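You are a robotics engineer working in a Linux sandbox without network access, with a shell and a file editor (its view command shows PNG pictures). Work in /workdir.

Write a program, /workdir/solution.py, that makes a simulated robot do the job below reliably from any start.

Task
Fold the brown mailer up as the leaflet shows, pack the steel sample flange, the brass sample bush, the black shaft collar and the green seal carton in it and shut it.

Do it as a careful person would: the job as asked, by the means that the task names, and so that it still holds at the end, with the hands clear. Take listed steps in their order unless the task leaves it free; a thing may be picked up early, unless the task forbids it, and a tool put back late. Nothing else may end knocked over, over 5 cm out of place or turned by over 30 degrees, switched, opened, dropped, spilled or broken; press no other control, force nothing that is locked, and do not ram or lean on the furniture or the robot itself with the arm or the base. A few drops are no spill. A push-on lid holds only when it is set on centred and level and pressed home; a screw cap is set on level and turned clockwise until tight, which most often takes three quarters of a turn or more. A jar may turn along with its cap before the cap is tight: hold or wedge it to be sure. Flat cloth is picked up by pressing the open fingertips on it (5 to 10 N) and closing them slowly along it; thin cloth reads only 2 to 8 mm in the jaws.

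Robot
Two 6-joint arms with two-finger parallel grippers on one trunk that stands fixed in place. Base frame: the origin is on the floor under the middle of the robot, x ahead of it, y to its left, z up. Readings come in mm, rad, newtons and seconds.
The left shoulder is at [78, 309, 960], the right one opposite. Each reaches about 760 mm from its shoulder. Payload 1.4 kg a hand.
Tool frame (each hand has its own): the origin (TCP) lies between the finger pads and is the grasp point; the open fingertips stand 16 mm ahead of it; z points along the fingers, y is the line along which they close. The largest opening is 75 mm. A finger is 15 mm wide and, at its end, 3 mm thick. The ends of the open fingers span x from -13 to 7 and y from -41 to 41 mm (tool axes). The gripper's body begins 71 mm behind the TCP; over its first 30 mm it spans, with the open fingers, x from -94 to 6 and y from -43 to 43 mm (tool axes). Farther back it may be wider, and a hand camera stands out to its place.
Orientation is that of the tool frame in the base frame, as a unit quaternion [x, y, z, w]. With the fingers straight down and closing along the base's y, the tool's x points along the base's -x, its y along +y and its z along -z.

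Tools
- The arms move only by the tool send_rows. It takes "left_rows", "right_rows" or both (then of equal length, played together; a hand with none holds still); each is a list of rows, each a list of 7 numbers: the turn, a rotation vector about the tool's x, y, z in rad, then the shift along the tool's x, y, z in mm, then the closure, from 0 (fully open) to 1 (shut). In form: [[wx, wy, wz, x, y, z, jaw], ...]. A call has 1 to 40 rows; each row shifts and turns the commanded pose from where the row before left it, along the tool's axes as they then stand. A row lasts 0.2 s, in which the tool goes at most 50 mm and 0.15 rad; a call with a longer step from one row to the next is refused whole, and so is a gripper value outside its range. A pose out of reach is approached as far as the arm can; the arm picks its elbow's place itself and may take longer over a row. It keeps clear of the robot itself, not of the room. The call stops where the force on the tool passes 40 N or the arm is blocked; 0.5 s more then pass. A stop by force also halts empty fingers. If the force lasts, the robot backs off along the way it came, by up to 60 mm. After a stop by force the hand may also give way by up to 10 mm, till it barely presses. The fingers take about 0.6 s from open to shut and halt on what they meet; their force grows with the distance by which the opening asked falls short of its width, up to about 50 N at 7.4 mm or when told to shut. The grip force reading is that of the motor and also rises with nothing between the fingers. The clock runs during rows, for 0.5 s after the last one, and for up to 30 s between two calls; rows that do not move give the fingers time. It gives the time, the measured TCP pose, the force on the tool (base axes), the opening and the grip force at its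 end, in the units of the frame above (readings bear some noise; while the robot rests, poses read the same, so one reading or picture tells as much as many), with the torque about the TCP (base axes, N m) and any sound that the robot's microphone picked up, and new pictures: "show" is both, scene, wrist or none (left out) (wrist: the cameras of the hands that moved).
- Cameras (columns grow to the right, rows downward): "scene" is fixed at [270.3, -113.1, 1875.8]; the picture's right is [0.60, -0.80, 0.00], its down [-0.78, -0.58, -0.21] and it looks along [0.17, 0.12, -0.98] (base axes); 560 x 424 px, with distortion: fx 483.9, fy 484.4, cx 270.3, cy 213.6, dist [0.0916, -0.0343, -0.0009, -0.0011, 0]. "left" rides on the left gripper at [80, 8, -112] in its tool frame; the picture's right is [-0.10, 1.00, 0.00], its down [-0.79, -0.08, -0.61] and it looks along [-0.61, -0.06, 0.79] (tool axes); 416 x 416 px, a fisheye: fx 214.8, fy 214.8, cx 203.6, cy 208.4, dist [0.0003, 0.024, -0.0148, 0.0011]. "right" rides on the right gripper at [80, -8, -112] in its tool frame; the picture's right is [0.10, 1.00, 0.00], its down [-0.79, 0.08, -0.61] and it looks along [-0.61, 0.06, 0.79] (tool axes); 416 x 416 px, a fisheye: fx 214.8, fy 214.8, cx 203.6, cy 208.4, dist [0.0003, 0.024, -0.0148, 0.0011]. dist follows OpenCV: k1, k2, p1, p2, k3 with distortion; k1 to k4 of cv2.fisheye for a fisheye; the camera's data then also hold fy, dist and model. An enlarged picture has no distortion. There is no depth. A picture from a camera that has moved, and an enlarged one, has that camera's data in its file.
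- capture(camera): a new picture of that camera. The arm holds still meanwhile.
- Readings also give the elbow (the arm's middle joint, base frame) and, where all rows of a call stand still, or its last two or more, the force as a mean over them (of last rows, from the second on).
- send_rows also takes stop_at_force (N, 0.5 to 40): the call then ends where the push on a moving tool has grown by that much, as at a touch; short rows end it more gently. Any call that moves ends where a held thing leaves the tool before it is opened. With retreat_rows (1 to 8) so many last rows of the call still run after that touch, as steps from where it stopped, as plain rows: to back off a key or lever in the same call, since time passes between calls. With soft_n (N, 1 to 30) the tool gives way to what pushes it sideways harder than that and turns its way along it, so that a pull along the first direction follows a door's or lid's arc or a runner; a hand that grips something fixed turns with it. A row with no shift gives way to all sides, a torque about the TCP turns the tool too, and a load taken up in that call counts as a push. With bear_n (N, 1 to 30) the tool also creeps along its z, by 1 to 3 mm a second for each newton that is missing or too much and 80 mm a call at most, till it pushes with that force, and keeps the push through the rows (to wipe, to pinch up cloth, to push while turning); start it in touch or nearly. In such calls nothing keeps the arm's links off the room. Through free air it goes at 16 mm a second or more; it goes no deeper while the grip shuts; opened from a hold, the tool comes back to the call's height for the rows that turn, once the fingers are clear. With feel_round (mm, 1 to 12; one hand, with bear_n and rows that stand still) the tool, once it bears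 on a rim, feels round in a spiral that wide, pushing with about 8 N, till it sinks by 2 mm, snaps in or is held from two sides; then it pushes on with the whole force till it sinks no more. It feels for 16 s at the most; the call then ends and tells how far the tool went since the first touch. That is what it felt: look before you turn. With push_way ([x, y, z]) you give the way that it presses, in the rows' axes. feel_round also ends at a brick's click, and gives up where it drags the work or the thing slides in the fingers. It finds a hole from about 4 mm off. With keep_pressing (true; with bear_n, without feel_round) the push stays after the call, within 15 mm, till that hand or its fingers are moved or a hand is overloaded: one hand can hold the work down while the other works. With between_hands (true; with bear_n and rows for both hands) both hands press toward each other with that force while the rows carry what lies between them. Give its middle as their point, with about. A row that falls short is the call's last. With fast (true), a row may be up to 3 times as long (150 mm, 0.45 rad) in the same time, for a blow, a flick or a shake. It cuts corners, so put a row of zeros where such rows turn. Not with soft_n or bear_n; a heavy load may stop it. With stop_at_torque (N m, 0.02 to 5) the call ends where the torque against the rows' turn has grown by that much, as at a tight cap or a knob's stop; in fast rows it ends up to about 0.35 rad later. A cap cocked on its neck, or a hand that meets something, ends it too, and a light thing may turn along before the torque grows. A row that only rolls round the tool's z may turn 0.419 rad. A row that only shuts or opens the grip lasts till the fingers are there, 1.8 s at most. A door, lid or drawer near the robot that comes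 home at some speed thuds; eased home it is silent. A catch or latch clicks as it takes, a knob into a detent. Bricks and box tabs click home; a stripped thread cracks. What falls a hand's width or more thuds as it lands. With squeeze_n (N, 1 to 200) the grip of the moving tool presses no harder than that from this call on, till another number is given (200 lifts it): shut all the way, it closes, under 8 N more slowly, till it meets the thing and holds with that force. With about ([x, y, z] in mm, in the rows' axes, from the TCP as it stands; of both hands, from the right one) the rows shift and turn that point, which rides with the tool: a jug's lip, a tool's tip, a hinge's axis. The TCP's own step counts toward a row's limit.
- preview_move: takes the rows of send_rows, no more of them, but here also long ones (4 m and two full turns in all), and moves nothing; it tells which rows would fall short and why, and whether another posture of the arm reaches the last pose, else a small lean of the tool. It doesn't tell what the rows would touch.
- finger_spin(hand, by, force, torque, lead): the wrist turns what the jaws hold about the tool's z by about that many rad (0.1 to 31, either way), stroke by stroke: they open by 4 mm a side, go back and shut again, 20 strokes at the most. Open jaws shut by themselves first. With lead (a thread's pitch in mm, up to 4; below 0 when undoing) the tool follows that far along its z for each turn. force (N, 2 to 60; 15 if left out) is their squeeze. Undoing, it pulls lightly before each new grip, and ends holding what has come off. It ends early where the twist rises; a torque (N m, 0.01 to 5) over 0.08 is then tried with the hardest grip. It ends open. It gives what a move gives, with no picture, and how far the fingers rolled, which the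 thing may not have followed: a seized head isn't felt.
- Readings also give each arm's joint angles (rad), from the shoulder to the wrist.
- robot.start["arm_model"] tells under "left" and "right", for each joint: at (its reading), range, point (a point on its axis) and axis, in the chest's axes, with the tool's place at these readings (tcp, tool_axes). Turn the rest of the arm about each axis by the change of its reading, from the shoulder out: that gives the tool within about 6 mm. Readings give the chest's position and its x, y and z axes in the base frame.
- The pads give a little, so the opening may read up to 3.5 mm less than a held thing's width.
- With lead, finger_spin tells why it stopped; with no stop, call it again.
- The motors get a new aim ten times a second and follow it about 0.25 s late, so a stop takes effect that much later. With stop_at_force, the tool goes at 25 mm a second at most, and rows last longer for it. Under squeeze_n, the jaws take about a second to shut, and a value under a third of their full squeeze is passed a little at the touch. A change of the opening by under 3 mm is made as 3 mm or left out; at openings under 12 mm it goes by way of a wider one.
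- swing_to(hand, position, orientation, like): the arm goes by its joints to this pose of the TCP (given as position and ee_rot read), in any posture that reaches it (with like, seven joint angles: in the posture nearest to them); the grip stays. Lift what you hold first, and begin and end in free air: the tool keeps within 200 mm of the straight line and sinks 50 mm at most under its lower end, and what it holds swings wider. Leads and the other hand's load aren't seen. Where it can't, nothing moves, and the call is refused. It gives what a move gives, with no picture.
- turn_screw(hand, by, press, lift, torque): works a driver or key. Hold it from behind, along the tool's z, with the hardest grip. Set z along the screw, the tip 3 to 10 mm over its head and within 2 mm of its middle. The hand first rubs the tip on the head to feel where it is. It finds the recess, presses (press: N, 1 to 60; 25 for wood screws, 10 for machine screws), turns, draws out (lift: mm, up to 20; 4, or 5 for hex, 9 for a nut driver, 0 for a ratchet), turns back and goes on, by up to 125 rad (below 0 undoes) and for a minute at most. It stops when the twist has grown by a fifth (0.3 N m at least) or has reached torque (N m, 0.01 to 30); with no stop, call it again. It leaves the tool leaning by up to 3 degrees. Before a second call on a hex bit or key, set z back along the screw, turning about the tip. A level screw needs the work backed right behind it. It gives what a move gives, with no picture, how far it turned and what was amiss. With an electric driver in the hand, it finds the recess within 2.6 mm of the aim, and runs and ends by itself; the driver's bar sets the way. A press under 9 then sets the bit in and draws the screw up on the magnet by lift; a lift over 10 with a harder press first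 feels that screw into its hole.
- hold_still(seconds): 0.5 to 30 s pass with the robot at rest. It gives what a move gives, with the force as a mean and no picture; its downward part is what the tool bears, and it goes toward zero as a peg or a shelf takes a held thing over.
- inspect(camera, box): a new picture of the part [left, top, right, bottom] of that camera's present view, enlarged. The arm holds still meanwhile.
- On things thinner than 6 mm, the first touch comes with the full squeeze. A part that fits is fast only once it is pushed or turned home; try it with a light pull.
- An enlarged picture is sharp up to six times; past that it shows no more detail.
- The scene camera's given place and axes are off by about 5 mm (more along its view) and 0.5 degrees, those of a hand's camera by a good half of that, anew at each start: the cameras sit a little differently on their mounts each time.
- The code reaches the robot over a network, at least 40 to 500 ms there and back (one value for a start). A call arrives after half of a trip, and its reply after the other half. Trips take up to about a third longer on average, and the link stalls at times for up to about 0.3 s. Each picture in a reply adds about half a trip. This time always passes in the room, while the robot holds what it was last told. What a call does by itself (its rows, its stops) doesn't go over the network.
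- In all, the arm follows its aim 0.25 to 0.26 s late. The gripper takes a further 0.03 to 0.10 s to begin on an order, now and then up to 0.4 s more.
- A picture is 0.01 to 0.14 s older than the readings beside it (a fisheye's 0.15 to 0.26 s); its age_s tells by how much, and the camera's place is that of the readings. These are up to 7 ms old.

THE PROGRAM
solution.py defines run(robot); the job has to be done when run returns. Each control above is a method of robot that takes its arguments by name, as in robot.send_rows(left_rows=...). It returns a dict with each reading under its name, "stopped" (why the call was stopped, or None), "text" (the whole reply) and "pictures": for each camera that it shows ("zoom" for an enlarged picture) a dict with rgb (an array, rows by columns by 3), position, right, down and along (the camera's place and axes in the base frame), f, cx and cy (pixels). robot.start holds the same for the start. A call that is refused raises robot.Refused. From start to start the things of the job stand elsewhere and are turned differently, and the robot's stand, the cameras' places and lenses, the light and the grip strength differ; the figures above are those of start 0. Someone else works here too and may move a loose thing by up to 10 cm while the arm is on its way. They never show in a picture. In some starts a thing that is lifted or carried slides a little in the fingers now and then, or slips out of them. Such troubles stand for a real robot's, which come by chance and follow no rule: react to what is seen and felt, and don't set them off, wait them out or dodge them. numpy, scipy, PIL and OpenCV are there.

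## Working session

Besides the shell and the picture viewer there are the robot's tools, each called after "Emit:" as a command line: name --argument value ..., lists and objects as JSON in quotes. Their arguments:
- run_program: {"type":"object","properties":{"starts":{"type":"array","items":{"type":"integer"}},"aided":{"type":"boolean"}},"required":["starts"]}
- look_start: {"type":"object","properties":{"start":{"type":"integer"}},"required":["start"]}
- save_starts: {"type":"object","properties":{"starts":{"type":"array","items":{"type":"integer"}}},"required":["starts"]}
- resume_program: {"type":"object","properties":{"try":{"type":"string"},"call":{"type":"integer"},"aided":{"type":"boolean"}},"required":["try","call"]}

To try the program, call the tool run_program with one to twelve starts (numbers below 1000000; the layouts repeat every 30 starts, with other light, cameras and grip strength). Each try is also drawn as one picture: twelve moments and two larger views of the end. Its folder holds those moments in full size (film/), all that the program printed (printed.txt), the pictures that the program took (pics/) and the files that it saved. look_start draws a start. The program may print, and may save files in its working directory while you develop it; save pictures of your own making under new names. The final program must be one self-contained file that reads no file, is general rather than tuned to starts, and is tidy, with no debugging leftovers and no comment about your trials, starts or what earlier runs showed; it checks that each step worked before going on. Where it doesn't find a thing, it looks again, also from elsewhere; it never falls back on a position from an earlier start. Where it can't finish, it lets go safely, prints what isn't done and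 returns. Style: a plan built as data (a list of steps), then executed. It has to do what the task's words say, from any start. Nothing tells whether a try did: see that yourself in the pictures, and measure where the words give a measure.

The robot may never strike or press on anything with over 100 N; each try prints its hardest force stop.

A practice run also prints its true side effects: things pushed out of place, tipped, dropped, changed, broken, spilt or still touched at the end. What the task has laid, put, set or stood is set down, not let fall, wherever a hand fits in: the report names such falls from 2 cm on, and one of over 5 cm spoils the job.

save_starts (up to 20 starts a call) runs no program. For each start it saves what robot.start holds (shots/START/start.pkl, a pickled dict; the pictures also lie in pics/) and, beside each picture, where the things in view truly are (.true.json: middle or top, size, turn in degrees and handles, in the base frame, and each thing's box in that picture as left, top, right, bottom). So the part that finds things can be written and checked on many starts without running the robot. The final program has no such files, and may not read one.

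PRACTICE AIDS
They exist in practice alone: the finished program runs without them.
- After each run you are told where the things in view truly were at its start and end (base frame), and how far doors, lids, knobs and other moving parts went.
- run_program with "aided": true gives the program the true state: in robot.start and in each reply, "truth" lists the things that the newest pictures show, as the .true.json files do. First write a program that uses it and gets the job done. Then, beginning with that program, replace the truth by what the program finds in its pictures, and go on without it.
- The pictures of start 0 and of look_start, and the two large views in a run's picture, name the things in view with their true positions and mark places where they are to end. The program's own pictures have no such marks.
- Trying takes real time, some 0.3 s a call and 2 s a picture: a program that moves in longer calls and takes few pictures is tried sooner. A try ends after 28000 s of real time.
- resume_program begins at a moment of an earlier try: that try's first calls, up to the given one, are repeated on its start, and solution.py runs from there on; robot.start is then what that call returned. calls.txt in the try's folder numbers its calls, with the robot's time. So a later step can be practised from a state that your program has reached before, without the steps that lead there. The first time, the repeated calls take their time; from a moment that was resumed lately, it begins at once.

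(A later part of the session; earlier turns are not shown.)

```bash
cd /workdir && cat src/c_motion.py src/d_job.py src/h_plan.py dev/hooks.py
```

```text
# ---------------------------------------------------------------- the arms

TCP, TIP = vec(0, 0, 0), vec(0, 0, 16)
STIFFNESS = vec(80, 80, 80, 10, 10, 10)                                   # N m / rad
FRICTION = vec((4, 13, 8, 12, 9, 8), (-4, -17, -11, -10, -8, -8)) / 1000  # rad, going up and going down
BACKLASH = np.radians((.15, .07, .05, .07, .06, .06))
# An arm's flaws: joint zeros (degrees), shift of its base, shift and turn of its camera on the mount.
FLAW_SPREAD = vec(1, .8, .8, 5, 2.5, 2.5, 25, 15, 10, 3, 3, 3, .3, .3, .3)


def jaw_for(opening):
    return 1 - opening / 75


def finger(R, toward, opening):
    """The inner corner, in tool axes, of the fingertip that lies toward that side."""
    return vec(0, np.sign(R[:, 1] @ toward) * opening / 2, 16)


class Aim:
    """A waypoint: the tool's point `at` goes to p, turned R, and pushes with `force`. None keeps what was."""

    def __init__(self, p=None, R=None, opening=None, force=(0, 0, 0), at=TIP):
        self.p, self.R, self.opening, self.force, self.at = p, R, opening, vec(force), at


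class Arm:
    """One arm: its kinematics, how it is truly built, and what it was last told."""

    def __init__(self, name, start):
        model, chest = start['arm_model'][name], vec(start['chest position'])
        self.name, self.joints = name, [i for i, axis in enumerate(model['axis']) if norm(axis) > .5]
        self.zero, self.range, self.points = [vec(model[k])[self.joints] for k in ('at', 'range', 'point')]
        self.points = self.points + chest
        self.axes = vec([unit(model['axis'][i]) for i in self.joints])
        self.tool = vec(model['tcp']) + chest, Rotation.from_matrix(vec(model['tool_axes']).T).as_matrix()
        self.flaws, self.way, self.aim, self.steady = np.zeros(15), np.zeros(6), Aim(), np.zeros(3)
        self.gains = None
        self.read(start)
        self.restart()

    def nominal(self, q):
        """TCP, tool axes, and the joints' points and axes, as the readings have them."""
        R, t, points, turns = np.eye(3), np.zeros(3), [], []
        for axis, point, angle in zip(self.axes, self.points, q - self.zero):
            points.append(R @ point + t)
            turns.append(R @ axis)
            r = turn_by(axis * angle)
            R, t = R @ r, t + R @ (point - r @ point)
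        return R @ self.tool[0] + t, R @ self.tool[1], vec(points), vec(turns)

    def true(self, q, at=TCP, flaws=None):
        """Where that point of the tool truly is, the tool's axes, and the Jacobian of both."""
        flaws = self.flaws if flaws is None else flaws
        p, R, points, turns = self.nominal(q + np.radians(flaws[:6]))
        p = p + R @ at
        return p + flaws[6:9], R, np.vstack([np.cross(turns, p - points).T, turns.T])

    def solve(self, p, R, at=TCP, seed=vec(.4, .6, 1.6, .7, 1.55, 0), flaws=None):
        """Joint angles for a pose, and the miss in mm and degrees. At a joint's limit the turn gives way."""
        q, low, high = seed.copy(), self.range[:, 0] + .05, self.range[:, 1] - .05
        for _ in range(40):
            here, turned, J = self.true(q, at, flaws)
            miss = np.r_[p - here, 40 * turn_of(R @ turned.T)]
            J[3:] *= 40
            d = np.linalg.solve(J.T @ J + 4 * np.eye(6), J.T @ miss)
            J[:, (q <= low) & (d < 0) | (q >= high) & (d > 0)] = 0
            d = np.linalg.solve(J.T @ J + 4 * np.eye(6), J.T @ miss)
            q = np.clip(q + d * min(1, .3 / (np.abs(d).max() + 1e-9)), low, high)
            if np.abs(d).max() < 2e-5:
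                break
        return q, norm(miss[:3]), np.degrees(norm(miss[3:]) / 40)

    def slack(self, q):
        """How far the joints stay from their limits."""
        return np.minimum(q - self.range[:, 0], self.range[:, 1] - q).min()

    def read(self, reply):
        self.reading = vec(reply[self.name + '_position']), Rotation.from_quat(reply[self.name + '_ee_rot']).as_matrix()
        self.q = vec(reply[self.name + '_joint angles'])[self.joints]
        self.force, self.opening = vec(reply[self.name + '_ft_force']), reply[self.name + '_opening']

    def restart(self):
        """Takes up the pose at which the arm stands; what it is told to hold is then known only roughly."""
        self.told, self.goal, self.doubt = self.reading, self.q - BACKLASH * self.way, 1.
        p, R, _ = self.true(self.goal, self.aim.at)
        self.aim = Aim(p, R, self.opening if self.aim.opening is None else self.aim.opening, at=self.aim.at)

    def astray(self):
        """Whether the hand stands farther from its goal than friction explains."""
        return norm(self.reading[0] - self.nominal(self.goal + BACKLASH * self.way)[0]) > 9

    def settle(self):
        """In free air, what is left of the miss is an error in the pose thought to be commanded."""
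        p, R = self.nominal(self.goal + BACKLASH * self.way)[:2]
        self.told = (self.told[0] + self.doubt * (self.reading[0] - p),
                     turn_by(self.doubt * turn_of(self.reading[1] @ R.T)) @ self.told[1])
        self.doubt = max(.2, self.doubt / (1 + self.doubt))

    def place(self, at=None):
        """Where a point of the tool has got to."""
        return self.true(self.q - BACKLASH * self.way, self.aim.at if at is None else at)[0]

    def lag(self):
        return self.aim.p - self.place()

    def give(self, way):
        """mm per newton by which the aimed point yields along that direction."""
        lever = self.true(self.goal, self.aim.at)[2][:3].T @ way
        return (lever * lever / STIFFNESS).sum() / 1000

    def command(self, q, aim):
        """The pose to ask for so that the soft joints get to q, against their friction and the aim's force."""
        self.way, self.goal = np.where(np.abs(q - self.goal) > 3e-4, np.sign(q - self.goal), self.way), q
        torque = self.true(q, aim.at)[2][:3].T @ aim.force / 1000
        q = q + torque / STIFFNESS + np.abs(self.way) * np.where(self.way > 0, *FRICTION) + BACKLASH * self.way
        return (*self.nominal(np.clip(q, self.range[:, 0] + .02, self.range[:, 1] - .02))[:2], jaw_for(aim.opening))

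    def camera_pose(self, q, mount, flaws):
        p, R, _ = self.true(q, mount + flaws[9:12], flaws)
        return p, R @ turn_by(np.radians(flaws[12:]))

    def camera(self, picture):
        """The hand's picture, with the posture, mount and tool axes that it was taken with."""
        cam, (p, R) = with_colours(picture, self.gains), self.reading
        return self.corrected({**cam, 'q': self.q - BACKLASH * self.way, 'mount': (cam['position'] - p) @ R, 'axes': R,
                               'load': norm(self.aim.force)})

    def corrected(self, cam):
        """The camera where it truly was."""
        place, turned = self.camera_pose(cam['q'], cam['mount'], self.flaws)
        return moved_camera(cam, place - cam['position'], turned @ cam['axes'].T)

    def camera_slope(self, q, mount):
        """How the camera's place and turn change with each flaw."""
        p, R = self.camera_pose(q, mount, self.flaws)
        poses = [self.camera_pose(q, mount, self.flaws + .05 * e) for e in np.eye(15)]
        return vec([np.r_[a - p, np.degrees(turn_of(b @ R.T))] for a, b in poses]).T / .05

    def learn(self, sights):
        """Fits the flaws to sights (posture, mount, place, axes, covariance). Gives each sight's misfit."""
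        for attempt in range(6):
            info, pull, misfits = np.diag(FLAW_SPREAD ** -2), -self.flaws / FLAW_SPREAD ** 2, []
            for q, mount, p, R, cover in sights:
                place, turned = self.camera_pose(q, mount, self.flaws)
                miss, slope = np.r_[p - place, np.degrees(turn_of(R @ turned.T))], self.camera_slope(q, mount)
                weight = np.linalg.inv(cover + np.diag([.5] * 3 + [.03] * 3))
                misfits.append(miss @ weight @ miss / 6)
                weight /= 1 + misfits[-1] / 2 * (attempt > 1)
                info, pull = info + slope.T @ weight @ slope, pull + slope.T @ weight @ miss
            self.flaws = self.flaws + np.linalg.solve(info, pull)
        return vec(misfits)


class Hands:
    """Both arms, moved by waypoints in true coordinates. Side +1 is the right arm, -1 the left."""

    def __init__(self, robot):
        self.robot, self.heard = robot, ''
        self.arm = {s: Arm(name, robot.start) for s, name in SIDE.items()}

    def go(self, paths, step=30, hold=0, **options):
        """Takes each hand of {side: aims} through its aims along straight lines, both in step."""
        paths = {s: aims if isinstance(aims, list) else [aims] for s, aims in paths.items()}
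        poses = {s: [] for s in paths}
        for i in range(max(map(len, paths.values()))):
            legs, count = {}, 1
            for s, aims in paths.items():
                new, old = aims[min(i, len(aims) - 1)], self.arm[s].aim
                begin = old.p + old.R @ (new.at - old.at)
                new = Aim(begin if new.p is None else new.p, old.R if new.R is None else new.R,
                          old.opening if new.opening is None else new.opening, new.force, new.at)
                legs[s] = begin, old, new, turn_of(new.R @ old.R.T)
                count = max(count, norm(new.p - begin) / step, norm(legs[s][3]) / .11, norm(new.force - old.force) / 4)
            count = int(np.ceil(count))
            for s, (begin, old, new, turn) in legs.items():
                arm = self.arm[s]
                for t in np.arange(1, count + 1) / count:
                    aim = Aim(begin + t * (new.p - begin), turn_by(turn * t) @ old.R,
                              old.opening + t * (new.opening - old.opening), old.force + t * (new.force - old.force), new.at)
                    poses[s].append(arm.command(arm.solve(aim.p, aim.R, aim.at, arm.goal)[0], aim))
                arm.aim = new
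        self.send(poses, hold, **options)

    def swing(self, aims, hold=1, **options):
        """Takes each hand of {side: aim} through free air by its joints."""
        ends = {s: self.arm[s].solve(aim.p, aim.R, aim.at)[0] for s, aim in aims.items()}
        count = 1 + int(max(np.abs((q - self.arm[s].goal) * (1.2, 1.2, 1.2, 1, 1, 1)).max() for s, q in ends.items()) / .1)
        poses = {}
        for s, aim in aims.items():
            arm = self.arm[s]
            arm.aim = Aim(aim.p, aim.R, arm.aim.opening if aim.opening is None else aim.opening, at=aim.at)
            poses[s] = [arm.command(q, arm.aim) for q in np.linspace(arm.goal, ends[s], count + 1)[1:]]
        self.send(poses, hold, **options)
        if any(self.arm[s].astray() for s in aims):
            self.wait(.5)
        for s in aims:
            if not self.arm[s].astray() or self.catch_up(s, poses[s][-1], **options):
                self.arm[s].settle()

    def catch_up(self, s, pose, **options):
        """Makes good a large miss. If that does not help, the arm is held up rather than mistold, and it is undone."""
        arm = self.arm[s]
        told, arm.doubt = arm.told, 1.
        arm.settle()
        mended = arm.told
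        self.send({s: [pose]}, 2, **options)
        if not arm.astray():
            return True
        self.send({s: [(*mended, pose[2])]}, 1, **options)
        arm.told = told
        return False

    def rows(self, poses):
        """Rows through the poses, and for each row the pose that it heads for."""
        rows, heads, here = {s: [] for s in poses}, [], {s: self.arm[s].told for s in poses}
        for i, goals in enumerate(zip(*poses.values())):
            goals = dict(zip(poses, goals))
            turns = {s: turn_of(here[s][1].T @ goals[s][1]) for s in poses}
            count = 1 + int(max(max(norm(goals[s][0] - here[s][0]) / 49, norm(turns[s]) / .148) for s in poses))
            heads += [i] * count
            for s, (p, R, jaw) in goals.items():
                for k in range(count):
                    shift = (p - here[s][0]) / count @ here[s][1] @ turn_by(turns[s] * k / count)
                    rows[s].append(np.r_[turns[s] / count, shift, np.clip(jaw, 0, 1)].round(6).tolist())
                here[s] = p, R
        return rows, heads

    def send(self, poses, hold, carrying=False, **options):
        """Plays the poses. Card that slides in the fingers stops a call; unless carrying, the move then goes on."""
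        poses = {s: path + path[-1:] * hold for s, path in poses.items()}
        for _ in range(5):
            held = {s: (*arm.told, jaw_for(arm.aim.opening)) for s, arm in self.arm.items()}
            rows, heads = self.rows(poses)
            for first in range(0, len(heads), 40):
                reply = self.robot.send_rows(**{SIDE[s] + '_rows': r[first:first + 40] for s, r in rows.items()}, **options)
                self.take(reply)
                if reply['stopped']:
                    break
            else:
                for s, path in poses.items():
                    self.arm[s].told = path[-1][:2]
                return
            if carrying or 'left the tool' not in reply['stopped']:
                break
            row = re.search(r'row (\d+)', reply['text'])
            done = heads[min(len(heads) - 1, first + int(row.group(1)) - 1)] if row else 0
            left = heads[-1] + 1 - done
            poses = {s: poses[s][done:] if s in poses else [held[s]] * left for s in self.arm}
            for arm in self.arm.values():
                arm.told, arm.doubt = arm.reading, 1.
        for arm in self.arm.values():
            arm.restart()
        raise Trouble('a move was stopped: ' + reply['stopped'])

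    def take(self, reply):
        self.heard += ''.join(re.findall(r'heard:.*', reply['text']))
        for arm in self.arm.values():
            arm.read(reply)

    def wait(self, seconds):
        self.take(self.robot.hold_still(seconds=seconds))

    def picture(self, s):
        return self.arm[s].camera(self.robot.capture(camera=SIDE[s])['pictures'][SIDE[s]])


# ---------------------------------------------------------------- what all steps share

FLAT_PLACE, WORK_PLACE = Frame((405, -45), 0), Frame((395, 0), -90)
# A waypoint of a push on card, and what the other hand does meanwhile.
Push = namedtuple('Push', 'aim way newtons other', defaults=[None])


def view(s, x=WORK_PLACE.o[0] - 20, y=0):
    """The open hand above its own side, its camera looking in at the mailer."""
    return Aim(vec(x, y - s * 110, TABLE + 180), WORLD.hand(0, s * 25, -s * 90), 75)


def aside(s):
    """The open hand well out of the way, its camera looking over its side of the table."""
    return Aim(vec(400, -s * 380, TABLE + 210), WORLD.hand(25, 0, 180), 75)


class Job:
    """The hands, and what is known of the mailer and the samples."""

    def __init__(self, robot):
        self.robot, self.hands = robot, Hands(robot)
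        self.arm, self.go, self.swing = self.hands.arm, self.hands.go, self.hands.swing
        self.box, self.folds, self.samples, self.packed = None, {}, {}, set()
        self.holds, self.grip, self.locked = {1: None, -1: None}, None, set()
< truncated lines 294-389 >
...max() < 600


def telling_postures(job, s, count):
    """Postures over the work place that see the blank and together tell most about the arm's flaws."""
    arm, rng, mount, options = job.arm[s], np.random.default_rng(count), vec(80, 0, -112), []
    for _ in range(4000):
        R = WORLD.hand(rng.uniform(-35, 50), s * rng.uniform(-30, 50), 180 + s * rng.uniform(-50, 120))
        p = vec(rng.uniform(320, 500), s * rng.uniform(-220, 40), TABLE + rng.uniform(90, 170))
        sight = job.box.point(0, 45, 0) - p - R @ mount
        if len(options) < 50 and norm(sight) < 380 and unit(sight) @ R @ (-.3, 0, .95) > .93:
            q, miss, lean = arm.solve(p, R)
            if miss + lean < .5 and arm.slack(q) > .15 and in_free_air(arm, [q]):
                options.append((q, arm.camera_slope(q, mount) * vec(1, 1, 1, 4, 4, 4)[:, None]))
    info, chosen = np.diag(FLAW_SPREAD ** -2), []
    while options and len(chosen) < count:
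        q, slope = options.pop(int(np.argmax([np.linalg.slogdet(info + j.T @ j)[1] for _, j in options])))
        info = info + slope.T @ slope
        chosen.append(q)
    return sorted(chosen, key=lambda q: abs(q[5] - min(c[5] for c in chosen)))


def sight_of_blank(job, cam, rough):
    fit = fit_outline([aimed_at_blank(cam, job.box) if rough else cam], job.box, {}, (.01, .01), {}, (10, 3),
                      (20, 14, 9, 5, 3, 3) if rough else (9, 5, 3, 3))
    return cam['q'], cam['mount'], fit.cams[0]['position'], fit.cams[0]['axes'], fit.cover[-6:, -6:]


def calibrate(job, s):
    """Learns how far the hand and its camera truly lie from the readings, by looking at the blank from all round."""
    arm, taken, sights = job.arm[s], [], []
    for q in telling_postures(job, s, 8):
        if not in_free_air(arm, np.linspace(arm.goal, q, 8)):
            job.swing({s: view(s)}, hold=0)
        job.swing({s: Aim(*arm.true(q, TIP)[:2], 75)}, hold=2)
        taken.append(job.hands.picture(s))
    job.swing({s: aside(s)})
    before = job.box
    see_blank(job)
    if norm(job.box.o - before.o) > 6 or abs(wrap(job.box.yaw - before.yaw)) > 2:
        raise Trouble('the blank has been moved')
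    job.box, arm.flaws, arm.gains = before, np.zeros(15), np.median([cam['gains'] for cam in taken], 0)
    for rough in (True, False):
        sights = [sight_of_blank(job, arm.corrected(cam), rough) for cam in taken]
        misfits = arm.learn(sights)
    arm.aim = Aim(*arm.true(arm.goal, TIP)[:2], 75)
    if (misfits < 3).sum() < 6:
        raise Trouble('the pictures of the blank do not agree')


def centre_frame(job):
    """The scene camera has put the blank some mm off, which both arms have taken for a flaw of their own."""
    shift = np.mean([arm.flaws[6:9] for arm in job.arm.values()], 0) * (1, 1, 0)
    job.box = Frame(job.box.o - shift, job.box.yaw)
    for arm in job.arm.values():
        arm.flaws[6:9] -= shift
        arm.aim.p = arm.aim.p - shift


def drag(job, middle, turn, pull):
    """Presses on the blank with both hands, takes its middle to that place and turns it. Gives the pull it takes."""
    start, press = job.box.point(0, 45, 3), -Z * 10
    near = -X * np.clip(start[0] - 470, 0, 45)
    above, stroke = {}, {}
    for s in SIDE:
        way = [start + (middle - start) * t + rot(Z, turn * (t - .5)) @ (near - Y * s * 95) for t in np.linspace(0, 1, 7)]
        turns = [WORLD.hand(np.interp(p[0], (360, 420, 500), (6, 12, 25)), s * 20, 180) for p in way]
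        above[s] = Aim(way[0] + Z * 70, turns[0], 0)
        stroke[s] = [Aim(way[0] + Z * 8), Aim(way[0]), Aim(force=press)]
        stroke[s] += [Aim(b, R, force=(b - a) / max(norm(b - a), 1) * pull + press)
                      for a, b, R in zip(way, way[1:], turns[1:])]
    job.swing(above, hold=0)
    job.go({s: aims[0] for s, aims in stroke.items()})
    job.go({s: aims[1:] for s, aims in stroke.items()}, 10, hold=1)
    behind = np.mean([arm.lag() @ (arm.aim.force - press) / pull for arm in job.arm.values()])
    job.go({s: [Aim(arm.place(), force=press), Aim(force=-Z * 2), Aim(arm.place() + Z * 60)] for s, arm in job.arm.items()})
    return np.clip(pull + behind / 8, 2.5, 7)


def place_blank(job):
    """Drags the blank in front of the robot, the lid to the left: the long walls are then folded across the robot."""
    goal, pull = FLAT_PLACE.point(0, 45, 3), 4.5
    for _ in range(9):
        job.swing({s: view(s) for s in SIDE})
        search_blank(job, [job.hands.picture(s) for s in SIDE])
        off, turn = norm(job.box.point(0, 45, 3) - goal), wrap(FLAT_PLACE.yaw - job.box.yaw)
        if off < 14 and abs(turn) < 5:
            return job.look()
        pull = drag(job, goal, 0 if off > 45 else np.clip(1.2 * turn, -60, 60), pull)
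    raise Trouble('the blank does not follow the hands')



# ---------------------------------------------------------------- the plan

# After a failure the creases named are measured anew, and the plan is taken up so many steps back.
Step = namedtuple('Step', 'what do details creases back', defaults=[(), (), 0])
ATTEMPTS = 4
PLAN = [
    Step('find the mailer', find_mailer),
    Step('calibrate the right hand', calibrate, [1], back=1),
    Step('calibrate the left hand', calibrate, [-1], back=2),
    Step('bring both hands to one frame', centre_frame),
    Step('clear the right of the table', clear_side, [1]),
    Step('clear the left of the table', clear_side, [-1]),
    Step('bring the blank to the work place', place_blank),
    Step('fold the front wall up', fold_front, [], ['front']),
    Step('fold the back wall up', fold_back, [], ['front', 'back', 'lid'], back=1),
    Step('turn the mailer', turn_mailer, [], ['front', 'back']),
    Step('fold the right ears in', fold_ears, [1], ['back']),
    Step('fold the left ears in', fold_ears, [-1], ['back']),
    Step('raise the left side', raise_side, [-1], ['back', 'left outer']),
    Step('raise the right side', raise_side, [1], ['back', 'right outer']),
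    Step('roll and lock the right side', roll_side, [1], ['back', 'right outer', 'right top', 'right inner'], back=4),
    Step('roll and lock the left side', roll_side, [-1], ['left outer', 'left top', 'left inner'], back=5),
    *[Step('pack the ' + name, pack, [name]) for name in SAMPLES],
    Step('fold the left wing in', fold_wing, [-1], ['lid', 'left wing']),
    Step('fold the right wing in', fold_wing, [1], ['lid', 'right wing']),
    Step('fold the flap', fold_flap, [], ['lid', 'flap']),
    Step('tuck the flap in', tuck_flap, [], ['lid', 'flap']),
    Step('shut the lid', shut_lid, [], ['lid', 'flap'], back=1),
]


def recover(job, step):
    """Puts down what is carried, lets go of the mailer and sees how it stands."""
    for name in list(job.holds.values()):
        if name in SAMPLES and is_held(job, name):
            put_aside(job, name)
    job.free_hands()
    if step.creases:
        job.look({name: job.folds.get(name, 0) for name in step.creases})


def attempt(job, what, do, *details):
    try:
        do(job, *details)
        return True
    except (Trouble, job.robot.Refused) as trouble:
        print('Could not %s: %s.' % (what, trouble))
        return False


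def carry_out(job, i=0):
    failures = [0] * len(PLAN)
    while i < len(PLAN):
        step = PLAN[i]
        if attempt(job, step.what, step.do, *step.details):
            i += 1
            continue
        failures[i] += 1
        if not any(attempt(job, 'stand clear', recover, step) for _ in range(2)) or failures[i] == ATTEMPTS:
            return print('Not done: %s.' % '; '.join(step.what for step in PLAN[i:]))
        i -= step.back
    print('The mailer is folded, packed and shut.')


def run(robot):
    carry_out(Job(robot))

# ---- dev hooks
import pickle,glob,time as _time,traceback
np.set_printoptions(precision=1,suppress=True,linewidth=200)
DRY=globals().get('DRY',False)
def say(*a): print(*a) if DRY else print(*a,file=open('log.txt','a'))
def n3(v): return ','.join('%.0f'%x for x in v)
AB={'front':'fw','back':'bw','lid':'lid','flap':'fl'};TN={'front wall':'front','back wall':'back','lid':'lid','tuck flap':'flap'}
for _s in('left','right'):
    for _k,_v,_a in(('front ear','front ear','fe'),('back ear','back ear','be'),('outer wall','outer','o'),('wall top','top','t'),('inner wall','inner','i'),('lid wing','wing','w')): TN[_s+' '+_k]=_s+' '+_v;AB[_s+' '+_v]=_s[0]+_a
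class D: job=None;ang={};shown={};box=None;t=0;calls=0;things={};states={};looks=[];step=0;W0=None
def note_truth(r):
    D.t=r.get('time',D.t)
    for x in r.get('truth') or []:
        if 'now' in x: D.ang[TN[x['name'][13:]]]=x['now']
        elif x['name']=='brown mailer': D.box=(*x['centre'][:2],x['yaw'],x['tilt'])
        elif x['name'] in SAMPLES: D.things[x['name']]=x
def changes():
    o=''
    for k,v in D.ang.items():
        if abs(v-D.shown.get(k,0))>=2.5: o+=' %s=%.0f'%(AB[k],v);D.shown[k]=v
    if D.box and norm(vec(D.box)-D.shown.get('box',0))>=2: o+=' @'+n3(D.box);D.shown['box']=vec(D.box)
    for k,x in D.things.items():
        c=vec(x['centre']);b=D.box and Frame(D.box[:2],D.box[2]).local(c)
        if k in D.job.packed and norm(c-D.shown.get(k,c))<40: D.shown[k]=c;continue
        if norm(c-D.shown.get(k,c))>=1.5: o+=' [%s %s%s]'%(k.split()[-1],'in '+n3(b) if D.box and abs(b[0])<110 and abs(b[1])<70 else n3(c-Z*TABLE),' tilt %d'%x['tilt'] if x.get('tilt') else '')
        if k not in D.shown or norm(c-D.shown[k])>=1.5: D.shown[k]=c
    return o
class Spy:
    def __init__(s,robot): s.r=robot;s.start=robot.start;s.Refused=robot.Refused
    def __getattr__(s,k):
        def f(**kw):
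            r=getattr(s.r,k)(**kw);D.calls+=1;note_truth(r)
            ex=[l for l in r.get('text','').split('\n') if not re.match('time|(left|right)[_ ](position|ee_rot|ft_force|mean force|moment|mean moment|opening|grasp_force|joint|elbow)|chest|stops so far|picture|scene',l) and l]
            if ex and k!='capture' and k!='inspect': say('   !!',' / '.join(ex)[:110])
            return r
        return f
_send=Hands.send
def send(self,poses,hold,**kw):
    try: _send(self,poses,hold,**kw)
    finally:
        if not DRY:
            B=D.job.box or WORLD;o='c%d'%D.calls
            for s in poses:
                a=self.arm[s];p=a.place();e=p-a.aim.p
                if p[2]<TABLE+150 or norm(e)>5: o+=' %s %s e%s F%s%s'%(a.name[0].upper(),n3(B.local(p)),n3(e@B.R),n3(a.force@B.R),' op%.0f'%a.opening if 1<a.opening<74 else '')
            c=changes()
            if c or ' ' in o: say(o+c)
Hands.send=send
_look=Job.look
def look(self,doubtful={},*a,**k):
    before=(self.box.o,self.box.yaw,dict(self.folds))
    cams=_look(self,doubtful,*a,**k)
    D.looks.append((D.calls,[{k:v for k,v in c.items() if k not in('smooth','red less blue','sign')} for c in cams],before,doubtful,dict(D.ang),D.box,(self.box.o,self.box.yaw,dict(self.folds))));pickle.dump(D.looks,open('looks.pkl','wb'))
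    o='   look c%d'%D.calls
    if D.box and D.W0:
        T=Frame(D.W0.point(D.box[0],D.box[1],0),D.box[2]+D.W0.yaw);o+=' err %s,%.1f'%(n3(T.local(self.box.o)[:2]),wrap(self.box.yaw-T.yaw))
    say(o,*['%s %.0f(%s)'%(AB[k],v,'%.0f'%D.ang[k] if k in D.ang else '?') for k,v in self.folds.items() if k in doubtful or abs(v-D.ang.get(k,v))>7])
    return cams
if not DRY: Job.look=look
_learn=Arm.learn
def learn(self,s): m=_learn(self,s);say('   learn',self.flaws,m);return m
Arm.learn=learn
def freeze(job):
    arms={s:{k:(v.__dict__ if k=='aim' else v) for k,v in a.__dict__.items()} for s,a in job.arm.items()};fr=lambda f:f and (f.o,f.yaw)
    rest={k:v for k,v in job.__dict__.items() if k not in('robot','hands','arm','go','swing','box','samples')}
    rest['grip']=rest.get('grip') and tuple(rest['grip'])
    return pickle.dumps((arms,fr(job.box),{k:fr(v) for k,v in job.samples.items()},rest,D.ang,D.calls,D.step,fr(D.W0),D.things,D.box))
def thaw(robot,prev):
    def dist(S):
        k=min(S,key=lambda k:abs(k-robot.start['time']));A=pickle.loads(S[k])[0]
        return abs(k-robot.start['time'])+sum(norm(A[s]['reading'][0]-robot.start[n+'_position'])+norm(A[s]['q']-vec(robot.start[n+'_joint angles'])[A[s]['joints']])*100 for s,n in SIDE.items())
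    S=min((pickle.load(open(f,'rb')) for p in prev.split() for f in glob.glob('/workdir/runs/%s*/states.pkl'%p)),key=dist);t=min(S,key=lambda k:abs(k-robot.start['time']));D.states={k:v for k,v in S.items() if k<=t}
    arms,box,samples,rest,D.ang,D.calls,D.step,W0,D.things,D.box=pickle.loads(S[t]);fr=lambda f:f and Frame(f[0],f[1],f[0][2]);D.W0=fr(W0)
    job=Job.__new__(Job);job.robot=robot;h=job.hands=Hands.__new__(Hands);h.robot=robot;h.heard='';h.arm={}
    for s,d in arms.items():
        a=h.arm[s]=Arm.__new__(Arm);a.steady=np.zeros(3);a.gains=None;a.__dict__.update(d);a.aim=Aim();a.aim.__dict__.update(d['aim'])
    job.arm,job.go,job.swing=h.arm,h.go,h.swing;job.box=fr(box);job.packed=set();job.locked=set();job.samples={k:fr(v) for k,v in samples.items()};job.__dict__.update(rest);job.grip=rest.get('grip') and Grip(*rest['grip'])
    say('resumed at',t,robot.start['time'],'step',D.step);return job
def mark(job,what=''):
    try: D.states[D.t]=freeze(job)
    except Exception as e: say('freeze failed',repr(e))
    if not DRY: pickle.dump(D.states,open('states.pkl','wb'))
    say('== c%d t%.0f %s'%(D.calls,D.t,what))
def begin(robot,prev=None):
    robot=Spy(robot);note_truth(robot.start);D.job=thaw(robot,prev) if prev else Job(robot);return D.job
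_attempt=attempt
def attempt(job,what,do,*details):
    names=[s.what for s in PLAN]
    if what in names:
        D.step=names.index(what)
        if D.step>=D.last: mark(job,'%d stop'%D.step);raise Enough()
    mark(job,'%d %s'%(D.step,what))
    def logged(job,*a):
        try: do(job,*a)
        except Exception as e: say('TROUBLE',repr(e)[:200]);D.troubles+=(1 if D.step>5 and not 16<=D.step<=19 else .3);raise
    ok=_attempt(job,what,logged,*details)
    if D.troubles>D.most: mark(job,'enough');raise Enough()
    if what in(names[0],names[3]) and D.box: R=rot(Z,job.box.yaw-D.box[2]);D.W0=Frame(job.box.o-R@vec(*D.box[:2],0),job.box.yaw-D.box[2],0)
    return ok
class Enough(Exception): pass
def steps(job,last=99,most=5):
    D.last,D.most,D.troubles=last,most,0
    try: carry_out(job,D.step);mark(job,'end')
    except Enough: pass
def zoom(job,half=150,at=(0,0,50)):
    cam=with_colours(job.robot.start['pictures']['scene']) if 'scene' in job.robot.start.get('pictures',{}) else None
    if cam is None:
        if not hasattr(D,'scene'): D.scene=with_colours(job.robot.capture(camera='scene')['pictures']['scene'])
        cam=D.scene
    c=project(cam,job.box.point(*at));h=half*.45;job.robot.inspect(camera='scene',box=[int(c[0]-h),int(c[1]-h),int(c[0]+h),int(c[1]+h)])
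def film(job,*cams,**kw):
    inner=Hands.send
    def send(self,*a,**k):
        inner(self,*a,**k)
        if DRY: return
        for c in cams: zoom(job,**kw) if c=='zoom' else job.robot.capture(camera=c)
    Hands.send=send
    return lambda:setattr(Hands,'send',inner)
```

```bash
cd /workdir && cat src/a_geometry.py && cat dev/lock.py dev/log.sh && diff bak/src_069/e_fold.py src/e_fold.py; diff bak/src_069/d_job.py src/d_job.py
```

```text
"""Folds the brown mailer as its leaflet shows, packs the four samples in it and shuts it.

Lengths are in mm, forces in N and angles in degrees, except for joint angles (rad).
The mailer's own axes are u (along its length), v (toward the lid) and z (up from the table).
"""
import re
from collections import namedtuple

import cv2
import numpy as np
from scipy.ndimage import map_coordinates
from scipy.spatial.transform import Rotation

# ---------------------------------------------------------------- geometry

X, Y, Z = np.eye(3)
TABLE = 720.0


class Trouble(Exception):
    """A step did not work out."""


def vec(*v):
    return np.array(v[0] if len(v) == 1 else v, float)


def norm(v):
    return float(np.linalg.norm(v))


def unit(v):
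    return vec(v) / norm(v)


def sind(a):
    return np.sin(np.radians(a))


def cosd(a):
    return np.cos(np.radians(a))


def wrap(a):
    return (a + 180) % 360 - 180


def turn_by(w):
    """The matrix of a rotation vector (rad)."""
    x, y, z = w
    a = (x * x + y * y + z * z) ** .5 + 1e-12
    k = np.array([[0, -z, y], [z, 0, -x], [-y, x, 0]]) / a
    return np.eye(3) + np.sin(a) * k + (1 - np.cos(a)) * k @ k


def turn_of(R):
    """The rotation vector (rad) of a matrix."""
    return Rotation.from_matrix(R).as_rotvec()


def rot(axis, degrees):
    return turn_by(unit(axis) * np.radians(degrees))


def axes(z, x):
    """Axes with the given z, and x as near to the given one as can be."""
    z = unit(z)
    x = unit(vec(x) - z * (vec(x) @ z))
    return np.column_stack([x, np.cross(z, x), z])


class Frame:
    """A place on the table, and a turn about the vertical."""

    def __init__(self, centre, yaw, z=TABLE):
        self.o, self.yaw, self.R = vec(centre[0], centre[1], z), yaw, rot(Z, yaw)

    def point(self, *p):
        return self.o + vec(*p) @ self.R.T

    def way(self, *v):
        return vec(*v) @ self.R.T

    def local(self, p):
        return (vec(p) - self.o) @ self.R

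    def hand(self, to_u, to_v, camera):
        """Tool axes: fingers down, but pointing so many degrees to +u and +v; the camera at that bearing."""
        z = unit((np.tan(np.radians(to_u)), np.tan(np.radians(to_v)), -1))
        lean = turn_by(np.cross(-Z, z) * np.arccos(-z[2]) / (np.hypot(*z[:2]) + 1e-12))
        return self.R @ lean @ axes(-Z, (cosd(camera), sind(camera), 0))


WORLD = Frame((0, 0), 0, 0)

# ---------------------------------------------------------------- the mailer

Panel = namedtuple('Panel', 'parent crease axis outline')


def side_panels(s, side):
    def mirrored(*points):
        return vec([(s * u, v) for u, v in points])
    ear = mirrored((90, 54.7), (133, 54.7), (137, 58.5), (137, 91.3), (112.5, 105.5), (90, 106.8))
    axis = (0, -s, 0)
    return {
        side + ' front ear': Panel('front', (s * 90, 0), axis, ear * (1, -1)),
        side + ' back ear': Panel('back', (s * 90, 0), axis, ear),
        side + ' outer': Panel('base', (s * 93.2, 0), axis,
                               mirrored((93.2, -52.7), (151.2, -52.7), (151.2, 52.7), (93.2, 52.7))),
        side + ' top': Panel(side + ' outer', (s * 151.2, 0), axis,
                             mirrored((151.2, -48.5), (158.1, -48.5), (158.1, 48.5), (151.2, 48.5))),
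        side + ' inner': Panel(side + ' top', (s * 158.1, 0), axis,
                               mirrored((158.1, -48.5), (213, -45.6), (213, 45.6), (158.1, 48.5))),
        side + ' wing': Panel('lid', (s * 82.2, 0), axis,
                              mirrored((82.2, 111.5), (98, 114.5), (112, 123), (123, 136), (130.5, 153),
                                       (130.5, 184.5), (82.2, 201.5)))}


SIDE = {1: 'right', -1: 'left'}
PANELS = {
    'base': Panel(None, None, None, vec((-93.2, -51.5), (93.2, -51.5), (93.2, 51.5), (-93.2, 51.5))),
    'front': Panel('base', (0, -51.5), (-1, 0, 0), vec((-90, -51.5), (-90, -109), (90, -109), (90, -51.5))),
    'back': Panel('base', (0, 51.5), (1, 0, 0), vec((-90, 51.5), (90, 51.5), (90, 109.5), (-90, 109.5))),
    'lid': Panel('back', (0, 109.5), (1, 0, 0), vec((-82.2, 109.5), (82.2, 109.5), (82.2, 209), (-82.2, 209))),
    'flap': Panel('lid', (0, 209), (1, 0, 0), vec((-77.3, 209), (77.3, 209), (77.3, 243), (72, 255), (60, 260.5),
                                                  (-60, 260.5), (-72, 255), (-77.3, 243))),
    **side_panels(1, 'right'), **side_panels(-1, 'left')}


def folded(folds):
    """Each panel's turn and shift from the flat blank, with the creases at these angles."""
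    placed = {'base': (np.eye(3), np.zeros(3))}
    for name, panel in PANELS.items():
        if panel.parent:
            R, t = placed[panel.parent]
            r, c = rot(panel.axis, folds.get(name, 0)), vec(*panel.crease, 1.5)
            placed[name] = R @ r, t + R @ (c - r @ c)
    return placed


def on_panel(name, point, folds):
    """Where a point of the flat blank gets to, and the panel's axes there."""
    R, t = folded(folds)[name]
    return R @ vec(point) + t, R


def crease_moment(length, angle):
    """N mm that it takes to bend a crease of that length so far."""
    return length * np.clip(angle / 13, 0, 1) * (1.1 + .003 * angle)

import re,sys,glob
for d in sorted(sum([glob.glob('/workdir/runs/%s*'%r) for r in sys.argv[1:]],[])):
    t=open(d+'/log.txt').read();st={};out=[]
    for part in re.split(r'(?m)^== ',t):
        m=re.match(r'.* roll and lock the (\w+)',part);k=m and m[1][0];o=[];n=None;pre=''
        for l in part.split('\n'):
            st.update({a:b for a,b in re.findall(r'(\w+)=(-?\d+)',l)})
            if not k: continue
            e=re.search(r'look c\d+ err (\S+)',l)
            if e and n is None: err=e[1]
            h=re.search(r' %s (\S+) e(\S+) F(\S+) op(\d+)'%k.upper(),l)
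            if h and int(h[4])==62: pre='fw%s bw%s fe%s be%s'%(st['fw'],st['bw'],st[k+'fe'],st[k+'be'])
            if h and int(h[4])<=14 and pre and n is None: n=0
            if n is not None and h and n<7 and 'C' not in o: o.append('%s/%s'%(st[k+'t'],st[k+'i'])+('[%s F%s]'%(h[1],h[3]) if n==3 else ''));n+=1
            if 'click' in l and '!!' in l and n is not None: o.append('>');n=max(n,6)
        if k and o: print(d.split('/')[-1][1:].replace('_start','.'),k,err,pre,*o,'end',st[k+'t'])
#!/bin/sh
d=$(ls -dt /workdir/runs/*${1}* | head -1); echo $d; cat $d/log.txt | tail -n ${2:-200}
289,290c289,305
< def lock_tab(job, s, p):
<     """Draws the inner wall down, by rocking the fingers and by sliding them ever harder, till its tab clicks home."""
---
> def press_roll(job, s, newtons):
>     """Lets go of the rolled side, presses on the inner edge of its top with the shut fingers, and takes it again."""
>     arm, R = job.arm[s], roll_hand(job, s, 0)
>     job.go({s: Aim(arm.place(), R)}, hold=2)
>     u = job.box.local(arm.place())[0]
>     top = job.box.point(u - s * 1.5, -16, 62)
>     job.go({s: Aim(opening=20)}, hold=1, squeeze_n=200)
>     job.go({s: Aim(top + Z * 14)}, 15)
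>     job.go({s: Aim(top + Z * 7 + .8 * arm.lag() * (1, 1, 0), opening=0)}, hold=3)
>     job.go({s: [Aim(arm.aim.p - Z * 8), Aim(force=-Z * newtons)]}, 5, hold=3)
>     job.go({s: [Aim(force=-Z * 2), Aim(top + Z * 16), Aim(opening=22)]}, 10, hold=1)
>     job.go({s: Aim(job.box.point(u, -13, 20))}, 12)
>     job.go({s: Aim(opening=0)}, hold=2)
> 
> 
> def lock_tab(job, s):
>     """Draws the tab into its slot by rocking and sliding the fingers, and presses it home till it clicks."""
293,294c308,312
<     job.go({s: Aim(arm.aim.p, roll_hand(job, s, -8), force=-Z * 10)}, hold=2)
<     for squeeze in (9, 15, 21, 27):
---
>     for newtons in (18, 26, 32):
>         job.go({s: Aim(arm.aim.p, roll_hand(job, s, -8), force=-Z * 10)}, hold=2)
>         job.go({s: Aim(arm.place(), roll_hand(job, s, -2))}, hold=4, squeeze_n=9)
>         job.go({s: Aim(arm.aim.p - Z * 9, force=-Z * 12)}, hold=3)
>         press_roll(job, s, newtons)
296,305c314,316
<             break
<         if arm.place()[2] < p[2] - 4:
<             job.go({s: Aim(arm.place(), opening=14)}, hold=2, squeeze_n=200)
<             job.go({s: Aim(vec(*arm.aim.p[:2], p[2] + 3))}, 8)
<         job.go({s: Aim(arm.place(), roll_hand(job, s, -2), 0)}, hold=4, squeeze_n=squeeze)
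<         job.go({s: Aim(arm.aim.p - Z * 9, force=-Z * (squeeze + 3))}, hold=3)
<     job.go({s: Aim(arm.place(), roll_hand(job, s, 0), force=-Z * 12)}, hold=2, squeeze_n=200)
<     if 'click' not in job.hands.heard:
<         raise Trouble('the tab has not clicked')
<     job.locked.add(s)
---
>             job.locked.add(s)
>             return job.go({s: Aim(arm.place(), force=-Z * 12)}, hold=2)
>     raise Trouble('the tab has not clicked')
343c354
<     lock_tab(job, s, p)
---
>     lock_tab(job, s)
181,183c181,183
< def drag(job, middle, turn):
<     """Presses on the blank with both hands, takes its middle to that place and turns it."""
<     start, press = job.box.point(0, 45, 3), 10
---
> def drag(job, middle, turn, pull):
>     """Presses on the blank with both hands, takes its middle to that place and turns it. Gives the pull it takes."""
>     start, press = job.box.point(0, 45, 3), -Z * 10
190,191c190,191
<         stroke[s] = [Aim(way[0] + Z * 8), Aim(way[0]), Aim(force=-Z * press)]
<         stroke[s] += [Aim(b, R, force=(b - a) / max(norm(b - a), 3) * press * .65 - Z * press)
---
>         stroke[s] = [Aim(way[0] + Z * 8), Aim(way[0]), Aim(force=press)]
>         stroke[s] += [Aim(b, R, force=(b - a) / max(norm(b - a), 1) * pull + press)
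193d192
<         stroke[s].append(Aim(force=-Z * press))
197c196,198
<     job.go({s: [Aim(arm.place(), force=-Z * 2), Aim(arm.place() + Z * 60)] for s, arm in job.arm.items()})
---
>     behind = np.mean([arm.lag() @ (arm.aim.force - press) / pull for arm in job.arm.values()])
>     job.go({s: [Aim(arm.place(), force=press), Aim(force=-Z * 2), Aim(arm.place() + Z * 60)] for s, arm in job.arm.items()})
>     return np.clip(pull + behind / 8, 2.5, 7)
202c203
<     goal = FLAT_PLACE.point(0, 45, 3)
---
>     goal, pull = FLAT_PLACE.point(0, 45, 3), 4.5
209c210
<         drag(job, goal, 0 if off > 45 else np.clip(1.15 * turn, -55, 55))
---
>         pull = drag(job, goal, 0 if off > 45 else np.clip(1.2 * turn, -60, 60), pull)
```

Emit:
resume_program --try "069_start37" --call 286 --aided true

```text
start 37: the program ran to its end; ended at 771 s after 76 calls; force stops 0; side effects: sample box left side is still touched; sample box left inner is still touched; picture: runs/070_start37/film.png
truly, at the start (base frame, mm): brown mailer middle [433.0, -92.0, 721.0], turned -81.0 degrees; steel sample flange middle [423.0, 196.0, 729.0], turned -154.0 degrees; brown mailer inside top [437.0, -92.0, 723.0], turned -81.0 degrees; brass sample bush middle [573.0, 195.0, 730.0], turned -97.0 degrees; black shaft collar middle [561.0, -293.0, 729.0], turned 113.0 degrees; green seal carton middle [363.0, -327.0, 729.0], turned 10.0 degrees; brown mailer right front ear middle [372.0, -216.0, 721.0], turned to -0.0 degrees (shut 90.0, open 0.0); brown mailer front wall middle [354.0, -105.0, 721.0], turned to 0.0 degrees (shut 90.0, open 0.0); brown mailer right outer wall middle [451.0, -214.0, 721.0], turned to -0.0 degrees (shut 90.0, open 0.0); brown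 mailer right wall top middle [456.0, -246.0, 721.0], turned to -0.0 degrees (shut 90.0, open 0.0); brown mailer right inner wall middle [461.0, -277.0, 721.0], turned to -0.0 degrees (shut 90.0, open 0.0); brown mailer left inner wall middle [405.0, 92.0, 721.0], turned to -0.0 degrees (shut 90.0, open 0.0); brown mailer left front ear middle [338.0, 7.0, 721.0], turned to -0.0 degrees (shut 90.0, open 0.0); brown mailer left wall top middle [410.0, 61.0, 721.0], turned to -0.0 degrees (shut 90.0, open 0.0); brown mailer left outer wall middle [414.0, 29.0, 721.0], turned to -0.0 degrees (shut 90.0, open 0.0); brown mailer right back ear middle [528.0, -192.0, 721.0], turned to 0.0 degrees (shut 90.0, open 0.0)
truly, at the end (base frame, mm): brown mailer middle [407.0, 7.0, 722.0], turned -93.0 degrees; steel sample flange middle [393.0, 458.0, 729.0], turned -162.0 degrees; brown mailer inside top [411.0, 7.0, 723.0], turned -93.0 degrees; brass sample bush middle [478.0, 456.0, 730.0], turned -123.0 degrees; black shaft collar middle [388.0, -457.0, 729.0], turned 127.0 degrees; green seal carton middle [558.0, -456.0, 729.0], turned 113.0 degrees; brown mailer left front ear middle [382.0, 99.0, 749.0], turned to 89.5 degrees (shut 90.0, open 0.0); brown mailer left outer wall middle [412.0, 100.0, 751.0], turned to 90.0 degrees (shut 90.0, open 0.0); brown mailer left inner wall middle [411.0, 94.0, 751.0], turned to 86.2 degrees (shut 90.0, open 0.0); brown mailer left wall top middle [412.0, 97.0, 779.0], turned to 94.4 degrees (shut 90.0, open 0.0); brown mailer front wall middle [355.0, 10.0, 750.0], turned to 89.3 degrees (shut 90.0, open 0.0); brown mailer left lid wing middle [465.0, 108.0, 830.0], turned to -0.3 degrees (shut 90.0, open 0.0); brown mailer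 back wall middle [458.0, 5.0, 751.0], turned to 90.7 degrees (shut 90.0, open 0.0); brown mailer right lid wing middle [455.0, -98.0, 830.0], turned to -1.3 degrees (shut 90.0, open 0.0); brown mailer lid middle [459.0, 5.0, 830.0], turned to -2.2 degrees (shut 90.0, open 0.0); brown mailer right wall top middle [403.0, -83.0, 780.0], turned to 93.2 degrees (shut 90.0, open 0.0)
truly, parts that move: brown mailer right front ear turns from 90 (shut) to 0 (open) degrees: -0 at the start, -11.8 to 162 on the way, 89.5 at the end; brown mailer front wall turns from 90 (shut) to 0 (open) degrees: 0 at the start, 0 to 142 on the way, 89.3 at the end; brown mailer right outer wall turns from 90 (shut) to 0 (open) degrees: -0 at the start, -0 to 90.7 on the way, 89.5 at the end; brown mailer right wall top turns from 90 (shut) to 0 (open) degrees: -0 at the start, -0 to 96.5 on the way, 93.2 at the end; brown mailer right inner wall turns from 90 (shut) to 0 (open) degrees: -0 at the start, -0 to 109.3 on the way, 86.1 at the end; brown mailer left inner wall turns from 90 (shut) to 0 (open) degrees: -0 at the start, -0 to 109.6 on the way, 86.2 at the end; brown mailer left front ear turns from 90 (shut) to 0 (open) degrees: -0 at the start, -11.8 to 161.4 on the way, 89.5 at the end; brown mailer left wall top turns from 90 (shut) to 0 (open) degrees: -0 at the start, -0 to 98.2 on the way, 94.4 at the end
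```

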